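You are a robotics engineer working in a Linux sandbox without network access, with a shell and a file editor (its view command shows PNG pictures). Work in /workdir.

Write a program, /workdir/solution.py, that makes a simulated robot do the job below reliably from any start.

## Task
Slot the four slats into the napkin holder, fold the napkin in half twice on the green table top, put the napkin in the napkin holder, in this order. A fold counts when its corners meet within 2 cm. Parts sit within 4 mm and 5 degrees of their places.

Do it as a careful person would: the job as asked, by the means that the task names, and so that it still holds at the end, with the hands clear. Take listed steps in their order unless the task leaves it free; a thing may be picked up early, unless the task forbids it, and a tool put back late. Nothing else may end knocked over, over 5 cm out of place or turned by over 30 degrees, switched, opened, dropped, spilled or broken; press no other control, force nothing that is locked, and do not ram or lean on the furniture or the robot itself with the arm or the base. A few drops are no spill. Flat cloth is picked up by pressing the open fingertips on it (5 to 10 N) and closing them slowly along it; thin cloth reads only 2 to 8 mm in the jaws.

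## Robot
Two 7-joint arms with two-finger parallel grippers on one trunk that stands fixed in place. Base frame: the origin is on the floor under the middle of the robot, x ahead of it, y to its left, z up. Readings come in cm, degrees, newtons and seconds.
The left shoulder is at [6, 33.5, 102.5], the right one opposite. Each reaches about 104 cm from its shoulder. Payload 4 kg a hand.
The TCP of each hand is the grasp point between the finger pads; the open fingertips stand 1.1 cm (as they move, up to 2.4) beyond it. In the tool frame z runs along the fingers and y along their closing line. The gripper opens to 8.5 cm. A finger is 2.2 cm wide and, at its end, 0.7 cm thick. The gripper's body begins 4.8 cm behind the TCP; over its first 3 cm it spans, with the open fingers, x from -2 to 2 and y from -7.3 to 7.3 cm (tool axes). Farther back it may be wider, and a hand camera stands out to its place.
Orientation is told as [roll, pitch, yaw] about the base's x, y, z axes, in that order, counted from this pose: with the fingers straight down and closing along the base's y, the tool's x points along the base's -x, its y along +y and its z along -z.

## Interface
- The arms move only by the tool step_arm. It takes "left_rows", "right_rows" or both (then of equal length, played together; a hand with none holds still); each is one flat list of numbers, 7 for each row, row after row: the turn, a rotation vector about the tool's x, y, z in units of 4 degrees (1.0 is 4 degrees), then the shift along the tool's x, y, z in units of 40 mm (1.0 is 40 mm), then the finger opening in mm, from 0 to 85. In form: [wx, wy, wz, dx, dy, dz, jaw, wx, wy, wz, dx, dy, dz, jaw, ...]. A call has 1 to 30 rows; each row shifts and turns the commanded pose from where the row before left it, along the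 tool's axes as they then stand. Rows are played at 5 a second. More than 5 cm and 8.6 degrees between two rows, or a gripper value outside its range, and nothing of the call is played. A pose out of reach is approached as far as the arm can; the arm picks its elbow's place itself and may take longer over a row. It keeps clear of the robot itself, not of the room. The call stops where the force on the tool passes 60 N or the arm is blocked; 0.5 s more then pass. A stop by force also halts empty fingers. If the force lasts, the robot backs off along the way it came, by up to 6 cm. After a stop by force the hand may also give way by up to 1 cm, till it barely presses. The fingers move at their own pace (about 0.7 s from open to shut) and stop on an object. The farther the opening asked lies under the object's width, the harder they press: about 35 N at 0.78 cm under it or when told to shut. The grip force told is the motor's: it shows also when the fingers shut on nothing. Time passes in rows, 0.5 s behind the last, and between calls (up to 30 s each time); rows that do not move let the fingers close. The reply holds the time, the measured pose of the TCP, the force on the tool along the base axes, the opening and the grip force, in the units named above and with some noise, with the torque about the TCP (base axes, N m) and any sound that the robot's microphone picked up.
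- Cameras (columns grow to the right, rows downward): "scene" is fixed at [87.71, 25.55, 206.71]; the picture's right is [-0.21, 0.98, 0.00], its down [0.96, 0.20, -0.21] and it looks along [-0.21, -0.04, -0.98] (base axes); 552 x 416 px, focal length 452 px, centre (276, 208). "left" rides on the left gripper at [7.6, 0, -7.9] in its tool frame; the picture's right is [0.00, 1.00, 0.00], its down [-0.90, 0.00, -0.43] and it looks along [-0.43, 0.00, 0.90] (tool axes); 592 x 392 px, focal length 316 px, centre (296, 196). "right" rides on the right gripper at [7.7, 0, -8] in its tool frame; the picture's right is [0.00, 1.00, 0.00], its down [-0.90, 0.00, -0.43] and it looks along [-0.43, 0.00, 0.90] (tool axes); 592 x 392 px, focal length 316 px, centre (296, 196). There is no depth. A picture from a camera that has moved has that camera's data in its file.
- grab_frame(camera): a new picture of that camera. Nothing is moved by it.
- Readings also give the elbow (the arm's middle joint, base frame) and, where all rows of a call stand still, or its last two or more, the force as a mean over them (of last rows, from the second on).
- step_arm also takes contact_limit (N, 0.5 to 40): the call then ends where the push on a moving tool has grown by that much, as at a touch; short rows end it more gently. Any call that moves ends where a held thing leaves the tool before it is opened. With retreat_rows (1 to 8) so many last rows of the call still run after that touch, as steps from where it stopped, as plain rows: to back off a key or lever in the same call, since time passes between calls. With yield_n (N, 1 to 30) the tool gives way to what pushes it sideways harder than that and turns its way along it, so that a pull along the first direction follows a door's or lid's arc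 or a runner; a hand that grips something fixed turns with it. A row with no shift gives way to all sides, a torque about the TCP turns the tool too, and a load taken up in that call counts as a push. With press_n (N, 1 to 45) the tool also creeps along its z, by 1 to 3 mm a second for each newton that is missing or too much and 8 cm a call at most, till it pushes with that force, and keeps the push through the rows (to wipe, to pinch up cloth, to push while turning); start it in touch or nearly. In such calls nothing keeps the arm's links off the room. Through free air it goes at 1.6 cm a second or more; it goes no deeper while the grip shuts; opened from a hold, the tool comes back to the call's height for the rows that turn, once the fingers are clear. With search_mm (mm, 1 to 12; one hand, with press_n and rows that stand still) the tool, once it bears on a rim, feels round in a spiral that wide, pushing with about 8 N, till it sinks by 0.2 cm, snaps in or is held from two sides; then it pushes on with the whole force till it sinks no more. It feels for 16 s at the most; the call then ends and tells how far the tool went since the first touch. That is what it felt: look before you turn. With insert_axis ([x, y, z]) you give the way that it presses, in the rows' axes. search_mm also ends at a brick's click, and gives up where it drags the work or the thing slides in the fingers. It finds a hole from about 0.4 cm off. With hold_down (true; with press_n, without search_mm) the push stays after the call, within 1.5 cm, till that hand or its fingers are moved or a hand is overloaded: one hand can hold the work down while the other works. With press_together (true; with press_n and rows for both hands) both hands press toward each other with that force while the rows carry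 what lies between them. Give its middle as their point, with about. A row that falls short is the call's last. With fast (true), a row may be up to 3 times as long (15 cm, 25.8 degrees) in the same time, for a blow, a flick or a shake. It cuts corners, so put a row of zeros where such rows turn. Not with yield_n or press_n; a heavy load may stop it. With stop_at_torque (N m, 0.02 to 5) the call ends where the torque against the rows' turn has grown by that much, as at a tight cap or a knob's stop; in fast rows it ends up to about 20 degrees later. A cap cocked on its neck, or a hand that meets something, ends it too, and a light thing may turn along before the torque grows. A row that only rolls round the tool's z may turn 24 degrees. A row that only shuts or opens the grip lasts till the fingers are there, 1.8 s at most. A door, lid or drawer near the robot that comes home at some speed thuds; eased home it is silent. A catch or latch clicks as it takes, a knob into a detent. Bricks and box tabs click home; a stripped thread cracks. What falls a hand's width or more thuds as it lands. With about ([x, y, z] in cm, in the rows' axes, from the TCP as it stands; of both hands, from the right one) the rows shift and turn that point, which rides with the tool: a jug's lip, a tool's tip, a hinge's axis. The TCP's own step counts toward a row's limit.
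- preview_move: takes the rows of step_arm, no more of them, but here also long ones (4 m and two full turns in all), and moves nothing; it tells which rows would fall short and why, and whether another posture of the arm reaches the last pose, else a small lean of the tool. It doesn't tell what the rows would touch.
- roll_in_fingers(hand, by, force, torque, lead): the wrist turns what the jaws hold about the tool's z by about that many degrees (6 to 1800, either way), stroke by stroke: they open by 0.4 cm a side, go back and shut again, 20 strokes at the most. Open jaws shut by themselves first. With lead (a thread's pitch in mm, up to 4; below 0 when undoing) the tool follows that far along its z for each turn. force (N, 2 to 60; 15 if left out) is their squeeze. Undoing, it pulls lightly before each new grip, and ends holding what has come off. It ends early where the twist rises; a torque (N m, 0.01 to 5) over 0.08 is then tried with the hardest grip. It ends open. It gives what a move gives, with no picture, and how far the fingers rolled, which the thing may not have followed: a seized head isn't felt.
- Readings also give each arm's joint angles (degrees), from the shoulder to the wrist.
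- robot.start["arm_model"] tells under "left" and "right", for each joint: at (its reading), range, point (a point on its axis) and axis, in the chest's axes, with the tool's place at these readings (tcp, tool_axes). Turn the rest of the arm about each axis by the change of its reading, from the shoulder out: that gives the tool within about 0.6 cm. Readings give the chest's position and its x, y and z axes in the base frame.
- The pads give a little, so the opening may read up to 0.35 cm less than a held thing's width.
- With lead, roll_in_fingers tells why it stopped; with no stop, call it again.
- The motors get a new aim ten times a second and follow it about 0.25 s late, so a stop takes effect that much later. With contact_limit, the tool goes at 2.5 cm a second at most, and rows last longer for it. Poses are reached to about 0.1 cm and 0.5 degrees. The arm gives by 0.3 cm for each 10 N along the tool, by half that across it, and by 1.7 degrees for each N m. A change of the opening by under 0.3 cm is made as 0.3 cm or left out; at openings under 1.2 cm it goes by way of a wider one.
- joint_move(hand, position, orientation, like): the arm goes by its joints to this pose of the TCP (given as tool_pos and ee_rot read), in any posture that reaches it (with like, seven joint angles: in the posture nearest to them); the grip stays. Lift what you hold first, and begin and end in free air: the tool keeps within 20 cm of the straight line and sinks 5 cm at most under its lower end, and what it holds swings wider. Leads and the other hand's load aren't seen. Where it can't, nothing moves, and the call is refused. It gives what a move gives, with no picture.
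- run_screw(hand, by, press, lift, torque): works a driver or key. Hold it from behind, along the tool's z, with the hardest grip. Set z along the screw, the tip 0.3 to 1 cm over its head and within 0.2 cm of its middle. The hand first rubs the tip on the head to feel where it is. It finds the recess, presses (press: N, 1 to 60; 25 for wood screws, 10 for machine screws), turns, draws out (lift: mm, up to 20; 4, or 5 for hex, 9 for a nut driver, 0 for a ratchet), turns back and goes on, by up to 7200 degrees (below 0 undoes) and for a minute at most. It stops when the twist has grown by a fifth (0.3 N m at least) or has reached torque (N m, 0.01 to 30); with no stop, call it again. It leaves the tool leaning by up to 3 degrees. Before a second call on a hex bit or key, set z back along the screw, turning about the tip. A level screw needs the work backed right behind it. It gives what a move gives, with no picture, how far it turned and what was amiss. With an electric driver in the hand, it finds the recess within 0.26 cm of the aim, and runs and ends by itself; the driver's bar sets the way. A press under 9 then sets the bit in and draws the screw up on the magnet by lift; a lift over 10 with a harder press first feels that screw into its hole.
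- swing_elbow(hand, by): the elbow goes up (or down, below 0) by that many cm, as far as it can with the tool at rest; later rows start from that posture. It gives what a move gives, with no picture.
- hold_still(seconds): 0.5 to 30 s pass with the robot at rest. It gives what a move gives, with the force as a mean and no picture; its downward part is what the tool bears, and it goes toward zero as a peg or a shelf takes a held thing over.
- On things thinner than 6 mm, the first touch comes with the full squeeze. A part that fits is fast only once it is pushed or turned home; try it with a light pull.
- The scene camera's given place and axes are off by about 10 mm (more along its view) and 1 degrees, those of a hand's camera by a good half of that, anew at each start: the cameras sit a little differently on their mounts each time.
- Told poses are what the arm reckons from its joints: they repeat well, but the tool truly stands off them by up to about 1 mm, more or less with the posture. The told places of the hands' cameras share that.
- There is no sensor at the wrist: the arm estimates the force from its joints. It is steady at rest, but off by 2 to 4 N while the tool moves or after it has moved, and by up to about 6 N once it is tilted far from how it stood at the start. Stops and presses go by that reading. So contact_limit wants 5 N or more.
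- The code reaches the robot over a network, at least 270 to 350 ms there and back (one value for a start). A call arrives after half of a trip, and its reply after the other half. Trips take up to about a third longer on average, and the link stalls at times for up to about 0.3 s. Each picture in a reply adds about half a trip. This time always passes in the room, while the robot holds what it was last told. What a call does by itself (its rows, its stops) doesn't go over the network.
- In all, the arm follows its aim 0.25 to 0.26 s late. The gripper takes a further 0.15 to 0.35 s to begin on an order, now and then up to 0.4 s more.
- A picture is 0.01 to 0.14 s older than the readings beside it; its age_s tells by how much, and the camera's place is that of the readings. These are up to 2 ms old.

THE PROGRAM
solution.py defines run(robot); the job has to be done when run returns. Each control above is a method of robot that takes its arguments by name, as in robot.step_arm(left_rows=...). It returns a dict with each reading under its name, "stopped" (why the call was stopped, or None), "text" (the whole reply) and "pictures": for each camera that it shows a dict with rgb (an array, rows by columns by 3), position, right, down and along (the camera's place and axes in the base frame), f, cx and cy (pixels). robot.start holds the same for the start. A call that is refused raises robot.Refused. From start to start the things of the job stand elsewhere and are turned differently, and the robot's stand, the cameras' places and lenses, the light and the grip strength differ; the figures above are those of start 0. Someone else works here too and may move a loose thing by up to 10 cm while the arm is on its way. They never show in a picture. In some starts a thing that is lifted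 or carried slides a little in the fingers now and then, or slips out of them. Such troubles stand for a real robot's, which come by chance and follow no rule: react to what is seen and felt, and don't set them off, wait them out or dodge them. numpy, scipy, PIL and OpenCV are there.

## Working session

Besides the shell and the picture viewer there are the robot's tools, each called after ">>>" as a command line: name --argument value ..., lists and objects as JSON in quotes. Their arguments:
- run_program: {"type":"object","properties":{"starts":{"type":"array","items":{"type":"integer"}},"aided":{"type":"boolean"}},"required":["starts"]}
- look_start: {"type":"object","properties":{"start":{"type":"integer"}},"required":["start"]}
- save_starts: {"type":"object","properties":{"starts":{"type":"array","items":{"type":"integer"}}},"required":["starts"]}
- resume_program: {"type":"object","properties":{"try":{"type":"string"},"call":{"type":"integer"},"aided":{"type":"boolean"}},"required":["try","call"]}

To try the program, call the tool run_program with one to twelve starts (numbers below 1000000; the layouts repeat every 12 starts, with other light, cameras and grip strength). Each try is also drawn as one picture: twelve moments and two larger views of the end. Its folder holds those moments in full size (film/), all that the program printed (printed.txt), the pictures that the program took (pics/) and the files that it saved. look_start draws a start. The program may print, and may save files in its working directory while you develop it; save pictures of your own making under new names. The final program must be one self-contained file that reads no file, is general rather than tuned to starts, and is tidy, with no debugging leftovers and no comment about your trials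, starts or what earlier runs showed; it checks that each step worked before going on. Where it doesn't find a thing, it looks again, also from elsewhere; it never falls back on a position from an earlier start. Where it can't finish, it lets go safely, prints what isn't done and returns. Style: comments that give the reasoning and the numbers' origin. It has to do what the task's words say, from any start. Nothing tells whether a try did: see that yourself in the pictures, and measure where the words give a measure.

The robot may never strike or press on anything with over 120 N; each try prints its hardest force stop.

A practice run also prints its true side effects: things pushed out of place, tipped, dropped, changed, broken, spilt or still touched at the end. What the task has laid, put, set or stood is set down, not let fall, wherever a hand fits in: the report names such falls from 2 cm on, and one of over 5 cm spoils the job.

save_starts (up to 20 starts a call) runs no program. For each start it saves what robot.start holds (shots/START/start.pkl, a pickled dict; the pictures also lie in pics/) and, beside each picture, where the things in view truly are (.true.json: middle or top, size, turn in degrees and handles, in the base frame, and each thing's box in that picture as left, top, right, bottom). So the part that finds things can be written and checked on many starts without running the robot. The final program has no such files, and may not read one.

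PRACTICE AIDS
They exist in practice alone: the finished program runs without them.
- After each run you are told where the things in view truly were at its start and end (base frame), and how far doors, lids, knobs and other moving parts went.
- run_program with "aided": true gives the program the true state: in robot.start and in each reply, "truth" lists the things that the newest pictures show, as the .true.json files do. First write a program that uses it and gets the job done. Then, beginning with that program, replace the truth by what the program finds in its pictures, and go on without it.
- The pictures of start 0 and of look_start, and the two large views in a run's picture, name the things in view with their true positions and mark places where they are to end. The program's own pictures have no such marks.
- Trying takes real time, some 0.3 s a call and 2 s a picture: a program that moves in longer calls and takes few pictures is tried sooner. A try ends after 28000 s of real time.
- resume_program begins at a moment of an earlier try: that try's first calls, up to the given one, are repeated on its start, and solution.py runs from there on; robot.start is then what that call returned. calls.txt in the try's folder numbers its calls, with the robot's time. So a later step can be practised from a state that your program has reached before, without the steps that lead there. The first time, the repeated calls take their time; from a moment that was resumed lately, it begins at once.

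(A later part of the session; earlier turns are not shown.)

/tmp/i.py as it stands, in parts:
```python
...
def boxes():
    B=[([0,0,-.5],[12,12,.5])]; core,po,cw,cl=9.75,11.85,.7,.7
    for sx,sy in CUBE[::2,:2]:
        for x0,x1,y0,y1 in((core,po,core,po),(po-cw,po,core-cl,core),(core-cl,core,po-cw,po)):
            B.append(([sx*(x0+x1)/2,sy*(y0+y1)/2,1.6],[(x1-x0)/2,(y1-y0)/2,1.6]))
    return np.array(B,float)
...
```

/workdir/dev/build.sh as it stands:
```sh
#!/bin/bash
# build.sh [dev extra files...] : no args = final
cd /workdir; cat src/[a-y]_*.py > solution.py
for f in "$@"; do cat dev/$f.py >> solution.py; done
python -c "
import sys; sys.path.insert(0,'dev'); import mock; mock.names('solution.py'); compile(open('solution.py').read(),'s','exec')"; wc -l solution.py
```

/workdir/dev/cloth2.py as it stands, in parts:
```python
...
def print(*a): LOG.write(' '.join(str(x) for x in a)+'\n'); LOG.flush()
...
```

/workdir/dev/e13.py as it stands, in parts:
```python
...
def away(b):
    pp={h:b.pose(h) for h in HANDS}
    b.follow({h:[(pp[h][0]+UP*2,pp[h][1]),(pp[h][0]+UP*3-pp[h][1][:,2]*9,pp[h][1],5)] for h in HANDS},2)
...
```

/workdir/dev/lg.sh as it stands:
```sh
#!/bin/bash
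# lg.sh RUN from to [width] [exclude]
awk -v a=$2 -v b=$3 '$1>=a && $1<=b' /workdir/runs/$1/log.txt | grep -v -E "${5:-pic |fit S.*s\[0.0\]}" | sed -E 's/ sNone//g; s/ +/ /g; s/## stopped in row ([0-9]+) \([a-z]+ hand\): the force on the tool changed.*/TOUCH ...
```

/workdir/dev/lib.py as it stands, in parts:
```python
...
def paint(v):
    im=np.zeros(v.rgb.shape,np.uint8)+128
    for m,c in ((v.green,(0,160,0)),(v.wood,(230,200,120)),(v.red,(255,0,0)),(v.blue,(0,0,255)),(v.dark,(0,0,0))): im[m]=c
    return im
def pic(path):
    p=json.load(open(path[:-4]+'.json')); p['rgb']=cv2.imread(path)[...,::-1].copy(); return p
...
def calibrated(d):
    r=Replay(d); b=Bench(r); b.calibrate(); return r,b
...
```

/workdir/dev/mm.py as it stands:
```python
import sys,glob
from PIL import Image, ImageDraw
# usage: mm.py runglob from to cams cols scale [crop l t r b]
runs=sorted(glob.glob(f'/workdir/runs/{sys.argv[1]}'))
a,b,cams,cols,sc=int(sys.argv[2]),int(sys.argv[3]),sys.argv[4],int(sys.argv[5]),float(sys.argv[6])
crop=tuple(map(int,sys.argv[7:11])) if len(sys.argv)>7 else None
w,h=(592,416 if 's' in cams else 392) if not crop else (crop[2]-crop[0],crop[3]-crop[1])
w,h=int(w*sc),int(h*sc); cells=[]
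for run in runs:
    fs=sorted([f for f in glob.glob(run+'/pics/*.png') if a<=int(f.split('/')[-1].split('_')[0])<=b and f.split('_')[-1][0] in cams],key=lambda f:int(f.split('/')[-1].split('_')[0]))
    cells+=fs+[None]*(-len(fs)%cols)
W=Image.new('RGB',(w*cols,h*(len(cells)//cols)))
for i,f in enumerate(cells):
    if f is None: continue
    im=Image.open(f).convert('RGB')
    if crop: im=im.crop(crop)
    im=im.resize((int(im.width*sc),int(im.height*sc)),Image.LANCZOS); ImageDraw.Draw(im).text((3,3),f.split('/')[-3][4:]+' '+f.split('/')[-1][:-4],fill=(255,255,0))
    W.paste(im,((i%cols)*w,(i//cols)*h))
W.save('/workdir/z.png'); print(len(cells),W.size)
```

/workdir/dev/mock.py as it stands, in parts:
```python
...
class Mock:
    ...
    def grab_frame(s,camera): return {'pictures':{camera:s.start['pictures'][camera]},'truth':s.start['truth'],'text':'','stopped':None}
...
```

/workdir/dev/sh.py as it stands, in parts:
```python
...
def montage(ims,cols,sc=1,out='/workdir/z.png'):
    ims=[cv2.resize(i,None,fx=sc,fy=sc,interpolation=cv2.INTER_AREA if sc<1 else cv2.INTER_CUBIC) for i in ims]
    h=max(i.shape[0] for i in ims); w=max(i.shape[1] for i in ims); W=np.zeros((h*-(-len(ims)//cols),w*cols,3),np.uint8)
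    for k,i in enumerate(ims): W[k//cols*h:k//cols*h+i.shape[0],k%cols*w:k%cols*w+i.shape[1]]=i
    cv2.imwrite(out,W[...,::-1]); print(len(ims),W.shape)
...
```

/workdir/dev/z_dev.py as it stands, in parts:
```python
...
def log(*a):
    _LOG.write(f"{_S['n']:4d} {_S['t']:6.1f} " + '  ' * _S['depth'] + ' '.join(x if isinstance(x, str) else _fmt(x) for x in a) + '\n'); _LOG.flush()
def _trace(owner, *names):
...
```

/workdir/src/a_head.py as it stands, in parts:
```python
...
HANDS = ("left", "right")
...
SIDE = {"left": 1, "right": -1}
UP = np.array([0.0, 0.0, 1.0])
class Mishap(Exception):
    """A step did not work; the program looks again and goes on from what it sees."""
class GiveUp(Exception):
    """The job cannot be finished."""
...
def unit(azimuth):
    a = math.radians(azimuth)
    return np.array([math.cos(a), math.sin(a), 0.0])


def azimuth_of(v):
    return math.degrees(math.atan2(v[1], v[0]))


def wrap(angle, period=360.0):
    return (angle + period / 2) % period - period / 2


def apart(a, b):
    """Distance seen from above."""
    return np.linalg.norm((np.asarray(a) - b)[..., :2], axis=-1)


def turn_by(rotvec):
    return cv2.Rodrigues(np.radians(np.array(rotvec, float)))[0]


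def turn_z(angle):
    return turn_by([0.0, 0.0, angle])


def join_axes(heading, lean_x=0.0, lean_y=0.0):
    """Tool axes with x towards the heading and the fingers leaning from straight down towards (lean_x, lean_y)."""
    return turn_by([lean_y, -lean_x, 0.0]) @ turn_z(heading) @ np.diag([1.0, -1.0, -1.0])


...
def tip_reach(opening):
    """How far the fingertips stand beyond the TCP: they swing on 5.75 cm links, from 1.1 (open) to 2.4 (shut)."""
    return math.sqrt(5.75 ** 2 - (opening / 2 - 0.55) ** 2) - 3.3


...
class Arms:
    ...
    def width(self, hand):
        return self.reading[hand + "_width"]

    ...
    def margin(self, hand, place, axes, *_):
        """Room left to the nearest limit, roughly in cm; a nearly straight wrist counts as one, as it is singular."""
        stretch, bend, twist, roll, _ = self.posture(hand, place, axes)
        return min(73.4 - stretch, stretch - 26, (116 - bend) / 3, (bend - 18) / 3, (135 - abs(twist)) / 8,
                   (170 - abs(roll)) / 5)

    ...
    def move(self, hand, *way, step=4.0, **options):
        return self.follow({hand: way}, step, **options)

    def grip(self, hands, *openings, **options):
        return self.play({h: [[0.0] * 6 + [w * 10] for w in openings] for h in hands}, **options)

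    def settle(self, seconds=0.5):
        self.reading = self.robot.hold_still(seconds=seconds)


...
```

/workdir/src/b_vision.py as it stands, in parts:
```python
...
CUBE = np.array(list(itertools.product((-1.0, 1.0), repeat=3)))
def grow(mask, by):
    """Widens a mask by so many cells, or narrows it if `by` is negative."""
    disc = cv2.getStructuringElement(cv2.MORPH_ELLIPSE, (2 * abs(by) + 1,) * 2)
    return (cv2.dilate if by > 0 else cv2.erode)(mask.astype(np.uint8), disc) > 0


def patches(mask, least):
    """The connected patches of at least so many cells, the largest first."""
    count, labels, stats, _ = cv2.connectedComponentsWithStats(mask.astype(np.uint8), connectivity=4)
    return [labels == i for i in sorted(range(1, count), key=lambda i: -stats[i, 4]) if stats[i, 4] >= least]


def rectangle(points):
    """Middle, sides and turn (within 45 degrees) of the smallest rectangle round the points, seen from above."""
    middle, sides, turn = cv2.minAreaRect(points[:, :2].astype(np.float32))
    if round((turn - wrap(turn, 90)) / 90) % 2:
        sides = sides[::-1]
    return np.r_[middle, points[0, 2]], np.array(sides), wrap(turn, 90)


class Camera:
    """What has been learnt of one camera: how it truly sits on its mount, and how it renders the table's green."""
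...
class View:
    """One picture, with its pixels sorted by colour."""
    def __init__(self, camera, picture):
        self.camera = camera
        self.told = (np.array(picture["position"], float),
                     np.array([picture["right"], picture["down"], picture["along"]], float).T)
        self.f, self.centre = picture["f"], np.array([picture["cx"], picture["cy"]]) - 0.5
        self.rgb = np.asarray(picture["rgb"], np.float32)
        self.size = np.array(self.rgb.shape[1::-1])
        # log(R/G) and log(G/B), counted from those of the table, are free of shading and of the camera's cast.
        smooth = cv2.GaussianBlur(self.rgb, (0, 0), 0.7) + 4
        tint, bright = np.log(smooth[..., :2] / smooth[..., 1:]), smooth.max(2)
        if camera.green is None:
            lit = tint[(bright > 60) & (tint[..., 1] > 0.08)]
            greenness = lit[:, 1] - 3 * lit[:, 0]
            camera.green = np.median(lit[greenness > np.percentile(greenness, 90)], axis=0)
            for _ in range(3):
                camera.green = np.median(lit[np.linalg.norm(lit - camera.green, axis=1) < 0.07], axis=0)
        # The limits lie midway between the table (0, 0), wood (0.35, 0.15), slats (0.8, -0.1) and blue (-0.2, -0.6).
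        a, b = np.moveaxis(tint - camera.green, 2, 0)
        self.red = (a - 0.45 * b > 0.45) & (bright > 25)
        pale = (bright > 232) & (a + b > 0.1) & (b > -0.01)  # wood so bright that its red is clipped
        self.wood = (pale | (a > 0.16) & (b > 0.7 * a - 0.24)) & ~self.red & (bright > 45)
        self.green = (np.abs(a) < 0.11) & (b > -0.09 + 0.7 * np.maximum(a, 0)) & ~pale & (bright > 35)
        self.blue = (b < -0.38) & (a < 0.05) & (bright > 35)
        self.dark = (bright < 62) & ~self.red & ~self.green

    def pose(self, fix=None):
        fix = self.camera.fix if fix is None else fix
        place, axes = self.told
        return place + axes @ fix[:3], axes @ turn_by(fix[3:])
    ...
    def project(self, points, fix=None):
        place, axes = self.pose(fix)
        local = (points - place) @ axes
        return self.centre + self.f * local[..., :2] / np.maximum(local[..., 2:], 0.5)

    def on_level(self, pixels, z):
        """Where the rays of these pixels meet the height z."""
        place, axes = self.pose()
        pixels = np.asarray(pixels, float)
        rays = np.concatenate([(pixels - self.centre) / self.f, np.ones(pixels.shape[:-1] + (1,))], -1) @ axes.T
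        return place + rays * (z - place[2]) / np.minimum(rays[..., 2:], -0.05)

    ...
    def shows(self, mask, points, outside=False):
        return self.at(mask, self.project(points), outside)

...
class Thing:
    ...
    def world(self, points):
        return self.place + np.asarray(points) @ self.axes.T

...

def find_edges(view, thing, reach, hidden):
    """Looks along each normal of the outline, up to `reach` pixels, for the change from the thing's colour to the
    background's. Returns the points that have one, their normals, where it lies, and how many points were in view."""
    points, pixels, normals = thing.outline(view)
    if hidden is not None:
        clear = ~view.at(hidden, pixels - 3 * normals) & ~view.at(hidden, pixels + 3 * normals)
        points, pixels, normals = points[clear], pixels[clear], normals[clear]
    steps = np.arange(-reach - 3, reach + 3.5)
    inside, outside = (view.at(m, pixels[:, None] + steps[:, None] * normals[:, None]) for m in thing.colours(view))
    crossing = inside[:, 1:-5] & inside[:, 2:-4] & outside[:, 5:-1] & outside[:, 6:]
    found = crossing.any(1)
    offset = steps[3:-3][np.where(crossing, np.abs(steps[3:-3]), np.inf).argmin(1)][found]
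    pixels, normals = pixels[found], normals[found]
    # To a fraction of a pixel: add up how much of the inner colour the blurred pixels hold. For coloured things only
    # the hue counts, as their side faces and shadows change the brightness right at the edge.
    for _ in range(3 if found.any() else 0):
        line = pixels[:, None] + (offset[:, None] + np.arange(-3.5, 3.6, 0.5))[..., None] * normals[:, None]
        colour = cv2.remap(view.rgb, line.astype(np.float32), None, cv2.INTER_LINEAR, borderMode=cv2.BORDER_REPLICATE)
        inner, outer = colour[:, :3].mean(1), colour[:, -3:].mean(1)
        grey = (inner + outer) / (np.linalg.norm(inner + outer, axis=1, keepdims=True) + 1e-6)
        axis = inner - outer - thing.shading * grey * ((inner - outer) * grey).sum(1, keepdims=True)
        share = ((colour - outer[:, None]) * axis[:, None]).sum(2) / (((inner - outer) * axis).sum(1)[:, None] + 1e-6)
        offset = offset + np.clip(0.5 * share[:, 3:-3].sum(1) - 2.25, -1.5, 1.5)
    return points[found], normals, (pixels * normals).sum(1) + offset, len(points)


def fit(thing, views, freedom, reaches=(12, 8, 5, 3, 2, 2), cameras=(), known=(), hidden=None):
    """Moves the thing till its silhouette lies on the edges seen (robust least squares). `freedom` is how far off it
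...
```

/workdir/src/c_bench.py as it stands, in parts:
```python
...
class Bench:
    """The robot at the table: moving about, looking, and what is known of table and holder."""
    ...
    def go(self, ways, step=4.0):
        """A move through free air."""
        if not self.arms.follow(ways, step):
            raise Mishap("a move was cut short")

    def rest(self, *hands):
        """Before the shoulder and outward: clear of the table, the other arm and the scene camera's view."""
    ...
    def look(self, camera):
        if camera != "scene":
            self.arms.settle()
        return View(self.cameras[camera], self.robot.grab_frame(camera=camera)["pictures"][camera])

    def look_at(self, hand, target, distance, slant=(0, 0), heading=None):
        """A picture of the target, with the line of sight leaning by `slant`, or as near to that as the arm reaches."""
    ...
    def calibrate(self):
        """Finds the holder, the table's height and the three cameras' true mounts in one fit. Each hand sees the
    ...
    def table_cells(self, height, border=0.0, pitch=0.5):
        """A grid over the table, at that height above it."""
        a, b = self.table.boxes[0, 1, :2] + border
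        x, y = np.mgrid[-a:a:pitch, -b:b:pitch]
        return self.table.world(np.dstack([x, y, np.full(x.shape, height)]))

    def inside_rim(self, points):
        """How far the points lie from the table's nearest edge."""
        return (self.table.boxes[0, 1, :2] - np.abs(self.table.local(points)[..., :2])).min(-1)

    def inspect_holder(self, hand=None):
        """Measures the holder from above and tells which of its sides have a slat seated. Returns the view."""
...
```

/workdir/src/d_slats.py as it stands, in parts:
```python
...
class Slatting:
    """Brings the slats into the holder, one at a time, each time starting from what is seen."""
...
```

View /workdir/z.png

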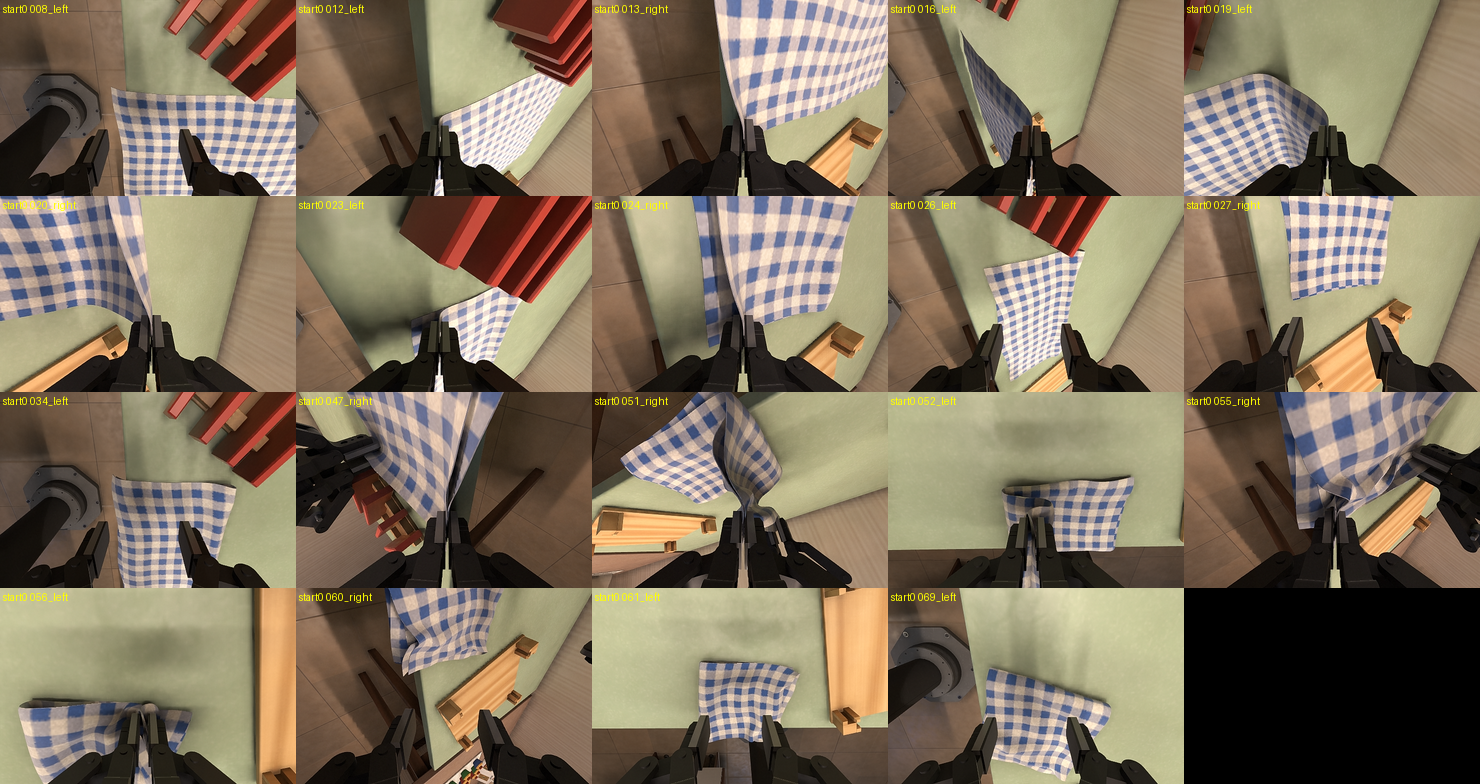

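```bash
cd /workdir; cat > /tmp/k.py <<'EOF'
exec(open('/workdir/dev/lib.py').read())
ims=[]
def cloth(v):
    smooth=cv2.GaussianBlur(v.rgb,(0,0),.7)+4; a,b=np.moveaxis(np.log(smooth[...,:2]/smooth[...,1:])-v.camera.green,2,0); bright=smooth.max(2)
    tb=np.median(bright[v.green])
    return a,b,bright/tb
for n in (0,1,2,3,4,5,7,9):
    d=f'/workdir/runs/015_start{n}/pics/'; cam=Camera(.5,.6); View(cam,pic(d+'000_left.png'))
    fs=sorted(glob.glob(d+'*left.png')); v=View(cam,pic(fs[1]))
    a,b,br=cloth(v); m=(b<-.11)&(a<.2)&((br>.6)|v.blue&(b<-.5))
    im=v.rgb.astype(np.uint8); im2=paint(v); im2[m]=255; ims+=[im,im2]
    core=grow(grow(v.blue&(b<-.6),14),-16); print(n,cam.green,'cloth a',np.percentile(a[core],[1,99]),'b',np.percentile(b[core],[1,50,99]),'br',np.percentile(br[core],[1,50,99]))
montage(ims,4,.6)
EOF
python /tmp/k.py
```

```text
0 [0.   0.26] cloth a [-0.25  0.12] b [-0.65 -0.39 -0.13] br [0.51 0.95 1.48]
1 [-0.02  0.27] cloth a [-0.29  0.08] b [-0.68 -0.63 -0.26] br [0.51 0.83 1.19]
2 [-0.05  0.25] cloth a [-0.27  0.07] b [-0.66 -0.63 -0.26] br [0.51 0.82 1.1 ]
3 [-0.14  0.2 ] cloth a [-0.32  0.08] b [-0.69 -0.63 -0.27] br [0.51 0.83 1.12]
4 [0.01 0.28] cloth a [-0.27  0.05] b [-0.68 -0.64 -0.32] br [0.53 0.77 0.98]
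5 [0.01 0.29] cloth a [-0.27  0.07] b [-0.67 -0.62 -0.26] br [0.48 0.72 0.85]
7 [-0.02  0.25] cloth a [-0.28  0.06] b [-0.67 -0.62 -0.27] br [0.49 0.78 0.93]
9 [-0.05  0.2 ] cloth a [-0.28  0.08] b [-0.68 -0.63 -0.26] br [0.54 0.82 1.22]
16 (940, 1420, 3)
```

View /workdir/z.png

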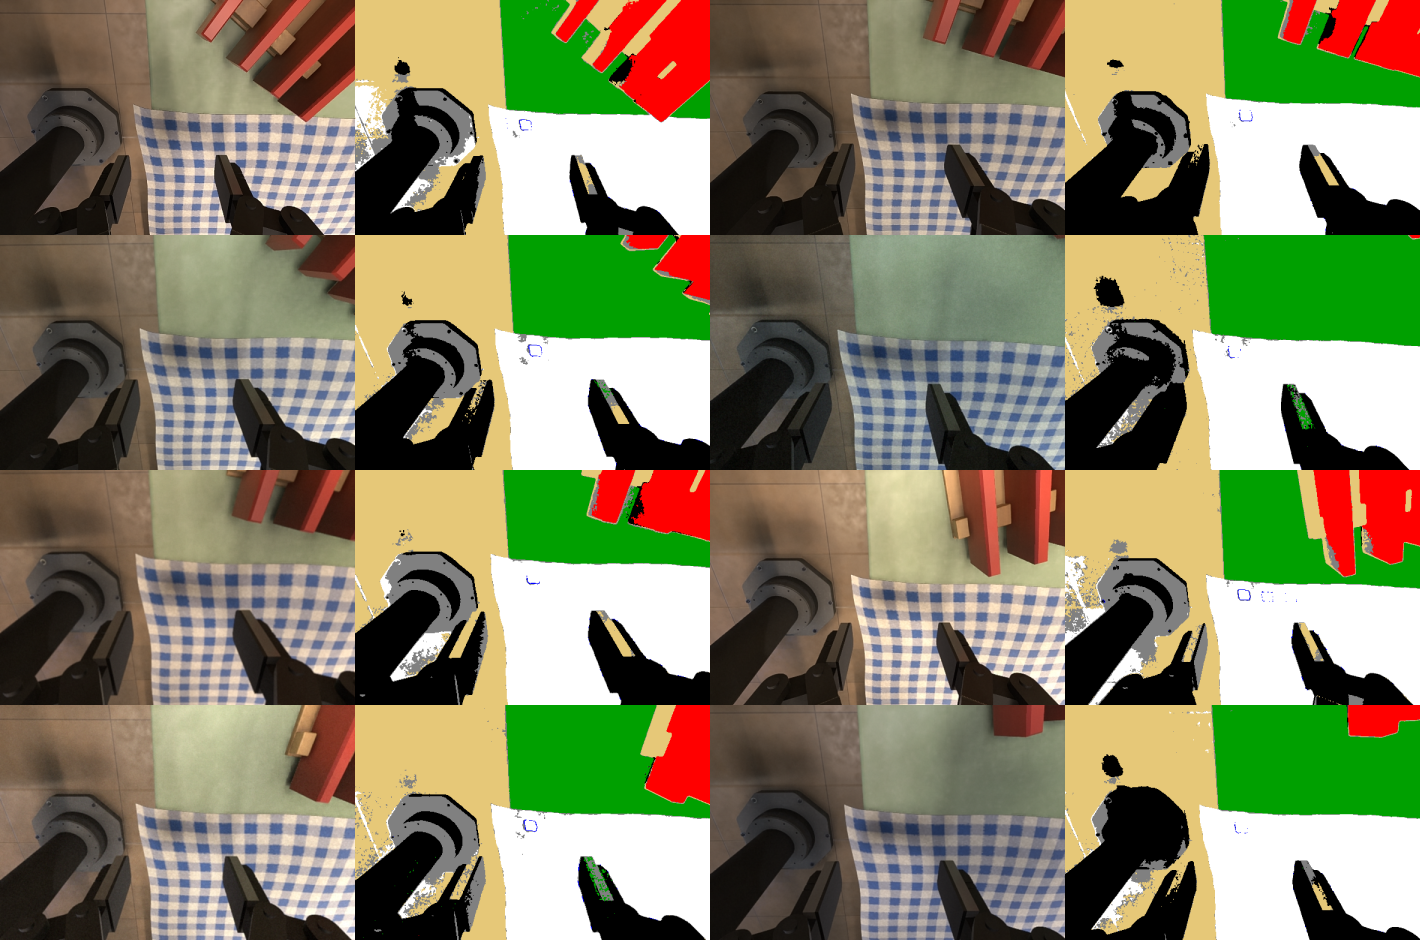

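```bash
cd /workdir; python - <<'EOF'
p='src/b_vision.py'; s=open(p).read()
s=s.replace('''        self.dark = (bright < 62) & ~self.red & ~self.green
''','''        self.dark = (bright < 62) & ~self.red & ~self.green
        # The napkin's white has the tint of the robot's grey, but even in shadow it is 0.6 times as bright as the table.
        table = np.median(bright[self.green]) if self.green.any() else 255
        self.cloth = (b < -0.11) & (a < 0.2) & (bright > 0.6 * table) | self.blue & (b < -0.45)
''')
s=s.replace('''def find_edges(view''','''class Rim(Thing):
    """The table's edge that faces the robot: x runs into the table, y along the edge."""
    weight, shading = 0.05, 0

    @staticmethod
    def colours(view):
        return view.green, view.wood

    def edges(self, eye):
        yield np.array([[0, -40.0, 0], [0, 40, 0], [-1, 0, 0]])


def find_edges(view''')
s+='''

class Outline:
    """The napkin as it lies, in the rim's frame. Its corners run near left, near right, far right, far left."""

    def __init__(self, points):
        self.middle, self.sides, self.turn = rectangle(points)
        self.corners = np.array([points[np.argmax(points @ unit(self.turn + a))] for a in (135, -135, -45, 45)])
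        self.fullness = cv2.contourArea(points[:, :2].astype(np.float32)) / self.sides.prod()


def cloth_points(view, rim, height=0.0):
    """The border of the napkin's pixels, cast on the table, or None if there are none."""
    span = view.f / (view.pose()[0][2] - rim.place[2])  # pixels to a cm
    blue = grow(grow(view.blue, -1), 1)
    # No part of the check lies more than 2.5 cm from a blue square.
    mask = grow(grow(grow(view.cloth, 1), -3), 2) & (cv2.distanceTransform((~blue).astype(np.uint8), cv2.DIST_L2, 5) < 2.8 * span)
    patch = max(patches(mask, 12 * span ** 2), key=lambda p: (p & blue).sum(), default=None)
    if patch is None:
        return None
    border = max(cv2.findContours(patch.astype(np.uint8), cv2.RETR_EXTERNAL, cv2.CHAIN_APPROX_NONE)[0], key=len)[:, 0]
    return rim.local(view.on_level(border, rim.place[2] + height)) * [1, 1, 0]
'''
open(p,'w').write(s)
EOF
cat > src/e_napkin.py <<'EOF'

# ---------------------------------------------------------------- napkin

X, Y = np.eye(3)[:2]


def line(start, end, count):
    return list(np.linspace(start, end, count + 1)[1:])


class Folding:
    """Folds the napkin and puts it away. Places are in the rim's frame unless said otherwise."""
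    OVERHANG = 2.7
    HEM = 2.5
    INSET = 1.7
    PRESS = 8
    TWIST_HEADING = 0
    ONE_HAND = True

    def __init__(self, bench):
        self.bench, self.arms = bench, bench.arms
        self.rim = Rim(bench.table.world([1 - bench.table.boxes[0, 1, 0], 0, 0]), bench.table.axes)
        self.napkin = None

    def survey(self, spot=None):
        bench, rim = self.bench, self.rim
        for attempt in range(4):
            if spot is None:
                bench.rest(*HANDS)
                points = cloth_points(bench.look("scene"), rim)
                spot = rectangle(points)[0]
            slant = math.degrees(math.atan2(spot[0] - 7, 42))
            view = bench.look_at("left", rim.world(spot), 44, rim.axes[:2, 0] * slant, 90)
            if self.napkin is None:
                self.rim = rim = fit(rim, [view], [2, 0, 0, 0, 0, 2], (20, 10, 5, 3, 2))
            points = cloth_points(view, rim)
            if points is not None:
                self.napkin = Outline(points)
                if apart(self.napkin.middle, spot) < 6:
                    return self.napkin
            spot = None if points is None else self.napkin.middle
        raise GiveUp("the napkin is not to be seen")

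    def lane(self):
        """The middle of the free stretch of table that the napkin lies in."""
        bench = self.bench
        cells, scene = bench.table_cells(1.0), bench.look("scene")
        taken = scene.shows(grow(grow(scene.wood | scene.red, -1), 1), cells) & (bench.inside_rim(cells) > 2.5)
        taken = self.rim.local(np.vstack([cells[taken], bench.holder.world(CUBE * [12, 12, 0])]))
        taken = taken[taken[:, 0] < 36, 1]
        now = self.napkin.middle[1]
        return max(now + np.arange(-12, 12.1, 0.25), key=lambda y: min(np.abs(taken - y).min(), 21) - 0.05 * abs(y - now))

    def tips(self, point, axes, opening=0.0):
        axes = self.rim.axes @ axes
        return self.rim.world(point) - axes[:, 2] * tip_reach(opening), axes, opening

    def slide(self, start, end, heading, turn, opening=8.5):
        bench, arms = self.bench, self.arms
        bench.go({"left": [self.tips(start + UP * z, join_axes(heading), opening) for z in (8, 3)]})
        bench.go({"left": [self.tips(start + UP * 0.5, join_axes(heading), opening)]}, 1.0)
        arms.grip(["left"], *[opening] * 6, press_n=self.PRESS)
        depth = arms.pose("left")[0][2] - self.tips(start, join_axes(heading), opening)[0][2]
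        count = int(max(apart(start, end) / 0.8, abs(turn) / 4)) + 1
        way = [self.tips(p + UP * depth, join_axes(heading + t), opening)
               for p, t in zip(line(start, end, count), line(0, turn, count))]
        arms.move("left", *way, way[-1], press_n=self.PRESS)
        bench.go({"left": [self.tips(end + UP * z, join_axes(heading + turn), opening) for z in (1.5, 4, 9)]})

    def to_rim(self, lane):
        for _ in range(4):
            napkin = self.napkin
            left, right = napkin.corners[:2]
            edge, turn = (left + right) / 2, azimuth_of(left - right) - 90
            if max(abs(left[0] + self.OVERHANG), abs(right[0] + self.OVERHANG)) < 0.45 and abs(edge[1] - lane) < 3:
                return
            goal = np.array([-self.OVERHANG, lane, 0])
            self.slide(edge + unit(turn) * 5, goal + 5 * X, turn, -turn)
            self.survey(napkin.middle + goal - edge)
        raise Mishap("the napkin does not come to the table's edge")

    def scoop(self):
        bench, arms = self.bench, self.arms
        corners = dict(zip(HANDS, self.napkin.corners))
        narrow = apart(corners["left"], corners["right"]) < 24
        axes = {h: turn_by([0, -33, 0]) @ turn_by([side, 0, 0]) @ join_axes(90)
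                for h, side in zip(HANDS, (-25 if narrow else -15, 0))}
        grips = {h: np.array([-0.2, corners[h][1] - SIDE[h] * self.INSET, 0.5]) - self.lead(axes[h]) for h in HANDS}

        def pose(hand, x, z, opening):
            return self.tips(grips[hand] + [x, 0, z] + self.upward(axes[hand]) * opening / 2, axes[hand], opening)

        bench.go({h: [self.tips(grips[h] + [-4, 4 * SIDE[h], 10], axes[h], 6.5)] for h in HANDS})
        bench.go({h: [pose(h, -5, 3, 6.5), pose(h, -4, -3, 6.5), pose(h, -1.2, -2.9, 6.5)] for h in HANDS}, 2.5)
        self.peek()
        bench.go({h: [pose(h, -1.2 * k, -2.9 * k, 6.5 * k) for k in line(1, 0, 9) + [0] * 3] for h in HANDS})
        if min(arms.width(h) for h in HANDS) < 0.08:
            raise Mishap("the napkin is not in the fingers")
        return grips, axes, corners

    def peek(self):
        pass

    @staticmethod
    def lead(axes):
        d = axes[:, 2] * [1, 0, 1] / np.linalg.norm(axes[::2, 2])
        return d * 1.1 * abs(axes[:, 0] @ d)

    @staticmethod
    def upward(axes):
        return axes[:, 1] * np.sign(axes[2, 1])

    def fold(self, landing, lane):
        bench, arms = self.bench, self.arms
        hanging = self.napkin.sides[0] - self.HEM
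        grips, axes, corners = self.scoop()
        edge = (corners["left"] + corners["right"]) / 2

        def poses(keys):
            return {h: [self.tips(grips[h] + [x + 0.2, y - edge[1] - 0.1 * SIDE[h], z - 0.5], axes[h]) for x, y, z in keys]
                    for h in HANDS}

        start, lifted, hung = [-0.2, edge[1], 0.5], [3, edge[1], 18], [landing - 2.5, lane, hanging + 2]
        laid = np.array([landing + 19, lane, hanging - 17.65])
        bench.go(poses(line(start, lifted, 9) + line(lifted, hung, 9)))
        arms.settle(1.0)
        self.peek()
        bench.go(poses(line(hung, laid, 22)))
        hover = np.array([landing + self.HEM + 2.5, lane, 3.5])
        bench.go(poses([laid + (hover - laid) * t + (UP - X) * 2.8 * t * (1 - t) for t in line(0, 1, 12)]))
        ways = {}
        for hand in HANDS:
            expected = np.array([landing, lane + corners[hand][1] - edge[1], 0])
            points = cloth_points(bench.look(hand), self.rim)
            points = points[apart(points, expected) < 6]
            corner = points[np.argmax(points @ [-1, SIDE[hand], 0])]
            log("corner", hand, self.rim.world(expected), self.rim.world(corner))
            goal = corner + (grips[hand] - corners[hand]) * [1, 1, 0] + UP * (grips[hand][2] + 0.3)
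            now = grips[hand] + [hover[0] + 0.2, lane - edge[1], hover[2] - 0.5]
            ways[hand] = [self.tips(p, axes[hand]) for p in line(now, goal + 1.2 * UP, 4) + line(goal + 1.2 * UP, goal, 2)]
        bench.go(ways)
        self.peek()
        ways = {}
        for hand in HANDS:
            place, turned = arms.pose(hand)
            place, back = place + self.upward(turned) * 0.8, -self.rim.axes[:, 0]
            ways[hand] = [(place + back * d, turned, 1.6) for d in (0, 0, 0, 1, 2, 3, 4)] + [
                (place + back * 5 + UP * 2, turned, 5), (place + back * 3 + UP * 10, turned, 5)]
        bench.go(ways)
        self.survey(np.array([landing + 8, lane, 0]))

    def put_away(self):
        bench, arms, holder = self.bench, self.arms, self.bench.holder
        depth = self.napkin.sides[0]
        grips, axes, corners = self.scoop()
        middle = (corners["left"] + corners["right"]) / 2 * Y
        turn = wrap(azimuth_of(holder.axes[:, 0]) + 5, 90) - 5
        far, hanging = unit(turn), depth - self.HEM

        def poses(keys):
            ways = {h: [] for h in HANDS}
            for hand, (*point, turned, lean) in itertools.product(HANDS, keys):
                tip = point + turn_z(turned) @ (grips[hand] - middle - 0.5 * UP)
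                local = turn_z(turned) @ turn_by([0, -lean, 0]) @ turn_by([(-25, 0)[hand == "right"] + (33 - lean) * 0.3, 0, 0]) @ join_axes(90)
                outward = unit(azimuth_of(tip - arms.shoulder[hand]))
                for extra in range(40):
                    leaning = turn_by(np.cross(outward, UP) * extra) @ local
                    pose = tip - leaning[:, 2] * tip_reach(0), leaning, 0
                    if arms.margin(hand, *pose) > 1:
                        break
                ways[hand].append(pose)
            return ways

        here = self.rim.world(middle)
        start, lifted = [*here + 0.5 * UP, 0, 33], [*here + 6 * X + UP * (hanging + 7.5), 0, 10]
        over, landed = ([*holder.place + far * 7.5 + UP * (hanging + z), turn, 10] for z in (6, 0.7))
        low, down = ([*holder.place + far * (self.HEM - depth / 2 + 0.3) + UP * z, turn, 10] for z in (2.2, 0.8))
        bench.go(poses(line(start, lifted, 12) + line(lifted, over, 18)))
        arms.settle(1.0)
        bench.go(poses(line(over, landed, 5) + line(landed, low, 14) + line(low, down, 2)))
        self.peek()
        now = {h: arms.pose(h) for h in HANDS}
        bench.go({h: [(place - axes[:, 2] * d, axes, 1.6) for d in (0, 0, 0, 1, 2, 3, 4, 8, 12)] for h, (place, axes) in now.items()})

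    def run(self):
        self.survey()
        lane = self.lane()
        log("lane", lane, self.rim.place, azimuth_of(self.rim.axes[:, 0]))
        self.to_rim(self.napkin.middle[1] + np.clip(lane - self.napkin.middle[1], -2, 2))
        self.fold(9, lane)
        self.slide(self.napkin.middle, np.array([17, lane, 0]), self.TWIST_HEADING + self.napkin.turn, -90 - self.napkin.turn)
        self.survey(np.array([17, lane, 0]))
        self.to_rim(lane)
        self.fold(4, lane)
        self.to_rim(lane)
        self.put_away()
        self.bench.inspect_holder()
EOF
cat > dev/cl.py <<'EOF'

_S['all'] = 0
def _brief(s):
    return f"O m{_F.rim.world(s.middle)[:2].round(1).tolist()} s{s.sides.round(1).tolist()} t{s.turn:.1f} f{s.fullness:.2f} c{_F.rim.world(s.corners)[:, :2].round(1).tolist()}".replace(', ', ',')
Outline.brief = _brief
_fi = Folding.__init__
def _fi2(s, b):
    global _F; _F = s; _fi(s, b)
Folding.__init__ = _fi2
_trace(Folding, 'survey', 'slide', 'to_rim', 'fold', 'put_away')
def _peek(s):
    for h in HANDS: s.bench.robot.grab_frame(camera=h)
Folding.peek = _peek
_LAY={(66.6,-10.3):0,(68.3,-7.4):1,(67.8,-7.4):2,(73.1,-8.2):3,(71.3,-13.0):4,(64.1,-9.2):5,(70.8,-8.5):6,(74.6,-11.8):7,(66.6,-6.0):8,(72.5,-11.8):9,(71.2,-7.2):10,(69.6,-6.3):11}
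def _run(robot):
    bench = Bench(robot)
    try:
        bench.calibrate()
        L = min(_LAY.items(), key=lambda e: apart(bench.holder.place[:2], e[0]))[1]
        for k, v in VARIANT.get(L, {}).items(): setattr(Folding, k, v)
        log('variant', L, VARIANT.get(L))
        if SLATS: Slatting(bench).run()
        Folding(bench).run()
        bench.rest(*HANDS)
    except (GiveUp, Mishap) as reason:
        print("Not finished:", reason)
EOF
cat > dev/var.py <<'EOF'
SLATS = False
VARIANT = {0: dict(PRESS=8), 1: dict(PRESS=14), 2: dict(PRESS=8, TWIST_HEADING=90), 3: dict(PRESS=5)}
EOF
dev/build.sh z_dev cl var
```

```text
UNDEFINED _F in _brief
1412 solution.py
```

>>> run_program --starts '[24,26]' --aided true

```text
start 24: the program ran to its end; ended at 152 s after 68 calls; force stops 0; side effects: none; picture: runs/021_start24/film.png
truly, at the start (base frame, cm): napkin holder middle [66.6, -10.3, 76.1], turned -163.0 degrees; side slat middle [60.0, 56.8, 76.6], turned -126.0 degrees; side slat middle [62.8, 54.8, 76.6], turned -126.0 degrees; side slat middle [65.5, 52.7, 76.6], turned -126.0 degrees; side slat middle [68.3, 50.7, 76.6], turned -126.0 degrees; napkin middle [67.0, 25.1, 74.0], its own corners [[50.9, 42.4, 74.1], [50.0, 10.2, 74.1], [82.2, 8.5, 74.1], [83.2, 40.8, 74.1]], 100% lying open; green table top top [79.8, 25.0, 74.0], turned -90.0 degrees; napkin holder top [66.6, -10.3, 75.0], turned -163.0 degrees; slotted block middle [64.2, 53.8, 74.9], turned -126.0 degrees
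truly, at the end (base frame, cm): napkin holder middle [66.6, -10.3, 76.1], turned -163.0 degrees; side slat middle [60.0, 56.8, 76.6], turned -126.0 degrees; side slat middle [62.8, 54.8, 76.6], turned -126.0 degrees; side slat middle [65.5, 52.7, 76.6], turned -126.0 degrees; side slat middle [68.3, 50.7, 76.6], turned -126.0 degrees; napkin middle [58.8, 23.2, 73.1], its own corners [[49.0, 40.8, 67.0], [49.2, 8.7, 65.1], [72.6, 6.2, 74.1], [74.4, 38.5, 74.1]], 82% lying open; green table top top [79.8, 25.0, 74.0], turned -90.0 degrees; napkin holder top [66.6, -10.3, 75.0], turned -163.0 degrees; blue cased muffin middle [48.3, -61.5, 77.1], turned -129.0 degrees; muffin board middle [60.3, -69.5, 74.4], turned -90.0 degrees
Not finished: the napkin does not come to the table's edge

start 26: the program ran to its end; ended at 148 s after 67 calls; force stops 0; side effects: none; picture: runs/021_start26/film.png
truly, at the start (base frame, cm): napkin holder middle [67.8, -7.5, 76.1], turned 89.0 degrees; side slat middle [63.6, 58.1, 76.6], turned -122.0 degrees; side slat middle [66.5, 56.3, 76.6], turned -122.0 degrees; side slat middle [69.4, 54.5, 76.6], turned -122.0 degrees; side slat middle [72.3, 52.7, 76.6], turned -122.0 degrees; napkin middle [76.3, 25.7, 74.0], its own corners [[60.7, 43.4, 74.1], [58.9, 11.1, 74.1], [91.1, 8.7, 74.1], [92.9, 41.0, 74.1]], 100% lying open; green table top top [79.8, 25.0, 74.0], turned -90.0 degrees; napkin holder top [67.8, -7.5, 75.0], turned 89.0 degrees; slotted block middle [68.0, 55.4, 74.9], turned -122.0 degrees
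truly, at the end (base frame, cm): napkin holder middle [67.8, -7.5, 76.1], turned 89.0 degrees; side slat middle [63.6, 58.1, 76.6], turned -122.0 degrees; side slat middle [66.5, 56.3, 76.6], turned -122.0 degrees; side slat middle [69.4, 54.5, 76.6], turned -122.0 degrees; side slat middle [72.3, 52.7, 76.6], turned -122.0 degrees; napkin middle [58.6, 24.0, 73.0], its own corners [[49.0, 41.9, 67.1], [49.1, 10.0, 64.5], [72.1, 6.7, 74.1], [74.4, 39.0, 74.1]], 81% lying open; green table top top [79.8, 25.0, 74.0], turned -90.0 degrees; napkin holder top [67.8, -7.5, 75.0], turned 89.0 degrees; blue cased muffin middle [48.3, -61.5, 77.1], turned -129.0 degrees; muffin board middle [60.3, -69.5, 74.4], turned -90.0 degrees
Not finished: the napkin does not come to the table's edge
```

```bash
cd /workdir; dev/lg.sh 021_start24 32 56 200 'fit |pic scene'; dev/lg.sh 021_start26 32 46 200 'fit |pic scene|mv'; python dev/mm.py 021_start2[46] 45 200 l 5 0.5
```

```text
 33 79.1 mv 11 l[59.69,21.13,106.58][93,12,26] F[-2.5,-0.7,-0.1] w8.52 j[-6,81,-100]
 35 80.5 pic left N[[50.9,42.4,74.1],[50.0,10.2,74.1],[82.2,8.5,74.1],[83.2,40.8,74.1]] top74.1
 35 80.5 < survey O m[67.2,25.3] s[33.2,33.6] t-1.1 f0.92 c[[51.1,42.1],[51.0,10.1],[82.4,8.6],[83.2,40.7]]
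 36 80.5 lane -0.30 [49.84, 24.32, 73.98] -0.03
 36 80.5 > to_rim -0.30
 36 80.5 > slide [6.19, 1.74, 0.0] [2.3, -0.3, 0.0] -0.22 0.22
 37 86.2 mv 18 l[56.2,26.11,78.15][0,0,0] F[-2.5,-1.8,0.3] w8.52 j[-15,43,4]
 38 87.7 mv 3 l[55.89,26.09,75.55][0,0,0] F[-0.4,-1.0,-0.2] w8.52 j[-15,40,5]
 39 89.7 mv 6 l[56.01,26.07,75.16][0,0,0] F[-2.1,-0.2,8.5] w8.56 j[-16,39,5] press_n=8
 40 92.1 mv 7 l[52.32,24.09,75.15][0,0,0] F[1.2,-0.5,9.1] w8.56 j[-16,35,3] press_n=8
 41 93.8 mv 4 l[51.88,24.02,83.62][0,-1,0] F[-1.9,-0.4,-1.6] w8.52 j[-13,47,1]
 41 93.8 > survey [13.52, -1.11, 0.0]
 42 97.8 mv 15 l[58.23,19.77,107.2][92,8,25] F[-1.0,-2.7,0.2] w8.52 j[-6,87,-100]
 44 99.2 pic left N[[47.8,40.4,72.2],[47.9,8.2,71.3],[78.6,6.9,74.1],[79.3,39.1,74.1]] top74.4
 44 99.2 < survey O m[64.0,23.4] s[32.1,33.6] t0.0 f0.92 c[[48.3,39.9],[48.8,8.3],[78.8,7.0],[79.3,39.1]]
 44 99.2 > slide [3.72, -0.14, 0.0] [2.3, -0.3, 0.0] 0.96 -0.96
 45 104.0 mv 17 l[53.61,24.24,78.01][1,0,0] F[0.1,-1.4,-0.3] w8.52 j[-14,40,1]
 46 105.5 mv 3 l[53.58,24.2,75.59][1,0,0] F[-2.8,0.7,2.3] w8.52 j[-15,37,2]
 47 107.6 mv 6 l[53.62,24.21,75.15][1,0,0] F[-1.4,-0.1,8.1] w8.56 j[-15,36,2] press_n=8
 48 109.1 mv 3 l[52.26,23.99,75.16][0,0,0] F[2.7,-0.7,6.8] w8.56 j[-15,35,2] press_n=8
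 49 110.7 mv 4 l[51.96,24.04,83.75][0,0,0] F[-0.2,-1.2,-1.4] w8.52 j[-12,46,-1]
 49 110.7 > survey [12.71, -0.96, 0.0]
 50 114.6 mv 15 l[58.16,19.92,107.12][92,7,26] F[-2.3,-0.7,0.3] w8.52 j[-5,88,-100]
 52 116.1 pic left N[[48.3,40.2,70.7],[48.6,8.1,69.3],[77.1,6.4,74.1],[78.0,38.7,74.1]] top74.4
 52 116.1 < survey O m[63.5,23.0] s[30.2,33.4] t-0.2 f0.92 c[[48.9,39.6],[49.4,8.0],[77.2,6.4],[78.1,38.6]]
 52 116.1 > slide [4.28, -0.45, 0.0] [2.3, -0.3, 0.0] 0.95 -0.95
 53 121.0 mv 17 l[54.1,23.8,78.13][1,0,0] F[-1.0,-0.8,0.9] w8.52 j[-14,41,0]
 54 122.7 mv 3 l[54.17,23.85,75.53][1,0,0] F[-1.8,-2.6,1.6] w8.52 j[-15,37,1]
 55 124.7 mv 6 l[54.22,23.83,75.15][1,0,0] F[-2.1,-0.9,8.4] w8.56 j[-15,36,1] press_n=8
 56 126.5 mv 4 l[52.38,23.94,75.17][0,0,0] F[0.1,-2.2,7.6] w8.56 j[-14,34,2] press_n=8
 34 77.6 pic left N[[60.7,43.4,74.1],[58.9,11.1,74.1],[91.1,8.7,74.1],[92.9,41.0,74.1]] top74.1
 34 77.6 < survey O m[76.2,25.6] s[33.7,33.1] t-4.2 f0.92 c[[60.7,43.2],[60.3,11.1],[91.3,8.8],[92.8,40.9]]
 35 77.6 lane -0.12 [49.77, 25.32, 74.03] -0.11
 35 77.6 > to_rim -0.12
 35 77.6 > slide [15.73, 1.78, 0.0] [2.3, -0.12, 0.0] -0.48 0.48
 40 93.6 > survey [12.98, -1.56, 0.0]
 43 98.7 pic left N[[48.0,41.6,72.5],[47.9,9.4,70.3],[77.5,6.8,74.1],[79.4,39.1,74.1]] top74.4
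 43 98.7 < survey O m[63.2,23.8] s[32.7,33.0] t-4.1 f0.91 c[[48.1,41.1],[48.5,9.6],[77.6,6.8],[79.4,39.0]]
 43 98.7 > slide [3.56, 0.1, 0.0] [2.3, -0.12, 0.0] 0.81 -0.81
10 (1480, 392)
```

View /workdir/z.png

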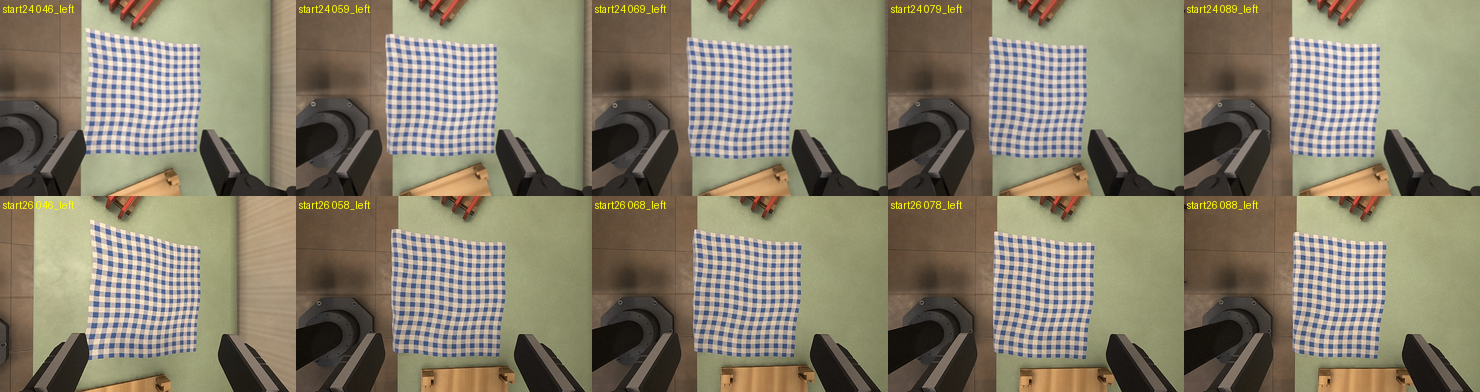

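```bash
cd /workdir; cat > /tmp/k.py <<'EOF'
exec(open('/workdir/dev/lib.py').read())
ims=[]
for d in ('021_start24','021_start26'):
    r,b=calibrated(d)
    for i in sorted(r.picno):
        v=r.view(i,b.cameras)
        if v.f>400 or i>45: continue
        rim=fit(Rim([50.3,20,b.level],turn_z(0)),[v],[2,0,0,0,0,2],(20,10,5,3,2)); print(i,v.pose()[0],rim.place,round(azimuth_of(rim.axes[:,0]),2),rim.support)
        if i in(34,35,7):
            P=np.array([[50.3,y,74] for y in np.arange(-30,60,1.)]); px=v.project(P); im=v.rgb.astype(np.uint8); c=px[((px>40)&(px<v.size-40)).all(1)][-3].astype(int)
            im=cv2.resize(im[c[1]-30:c[1]+30,c[0]-30:c[0]+30],None,fx=5,fy=5,interpolation=cv2.INTER_NEAREST)
            for q in px: cv2.circle(im,tuple(np.rint((q-c+30.5)*5).astype(int)),2,(255,255,0),-1)
            ims.append(im)
montage(ims,4,1)
EOF
python /tmp/k.py
```

```text
6 [ 58.85 -12.14 112.44] [49.67 20.   73.98] 0.03 [0.98]
9 [ 65.98 -10.58 108.05] [49.64 20.   73.98] 0.09 [0.43]
12 [ 66.2  -10.07 117.01] [49.67 20.   73.98] 0.13 [0.54]
15 [ 62.47 -11.9  107.65] [49.72 20.   73.98] 0.05 [0.38]
20 [ 53.19  -0.56 111.63] [49.91 20.   73.98] -0.19 [0.86]
23 [ 66.18 -10.69 108.03] [49.89 20.   73.98] -0.14 [0.25]
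26 [ 66.74 -10.66 116.97] [49.81 20.   73.98] 0.01 [0.55]
29 [ 59.44  -4.61 106.73] [49.87 20.   73.98] -0.02 [0.72]
35 [ 57.67  24.62 117.15] [49.83 20.   73.98] -0.03 [0.73]
44 [ 56.91  23.33 117.88] [49.82 20.   73.98] 0.02 [0.36]
3 [ 76.57  31.77 206.13] [49.86 20.   74.03] -0.29 [0.95]
6 [ 56.29 -12.59 115.04] [49.92 20.   74.03] -0.04 [0.94]
9 [ 66.97  -6.72 108.24] [49.93 20.   74.03] -0.07 [0.5]
12 [ 68.57  -6.77 117.18] [49.91 20.   74.03] -0.04 [0.5]
15 [ 64.74  -9.87 107.99] [49.89 20.   74.03] 0.01 [0.32]
19 [ 53.73   0.37 110.73] [49.85 20.   74.03] -0.2 [1.]
22 [ 67.88  -6.37 107.81] [49.89 20.   74.03] -0.13 [0.24]
25 [ 67.14  -6.8  117.04] [49.83 20.   74.03] -0.03 [0.59]
28 [ 59.64  -3.08 106.81] [49.84 20.   74.03] -0.09 [0.74]
30 [ 76.57  31.77 206.13] [49.87 20.   74.03] -0.31 [0.96]
31 [ 76.57  31.77 206.13] [49.87 20.   74.03] -0.32 [0.96]
34 [ 58.32  25.88 112.83] [49.76 20.   74.03] -0.11 [0.9]
35 [ 76.57  31.77 206.13] [49.85 20.   74.03] -0.25 [0.69]
43 [ 56.41  23.9  116.49] [49.78 20.   74.03] -0.01 [0.35]
3 (300, 1200, 3)
```

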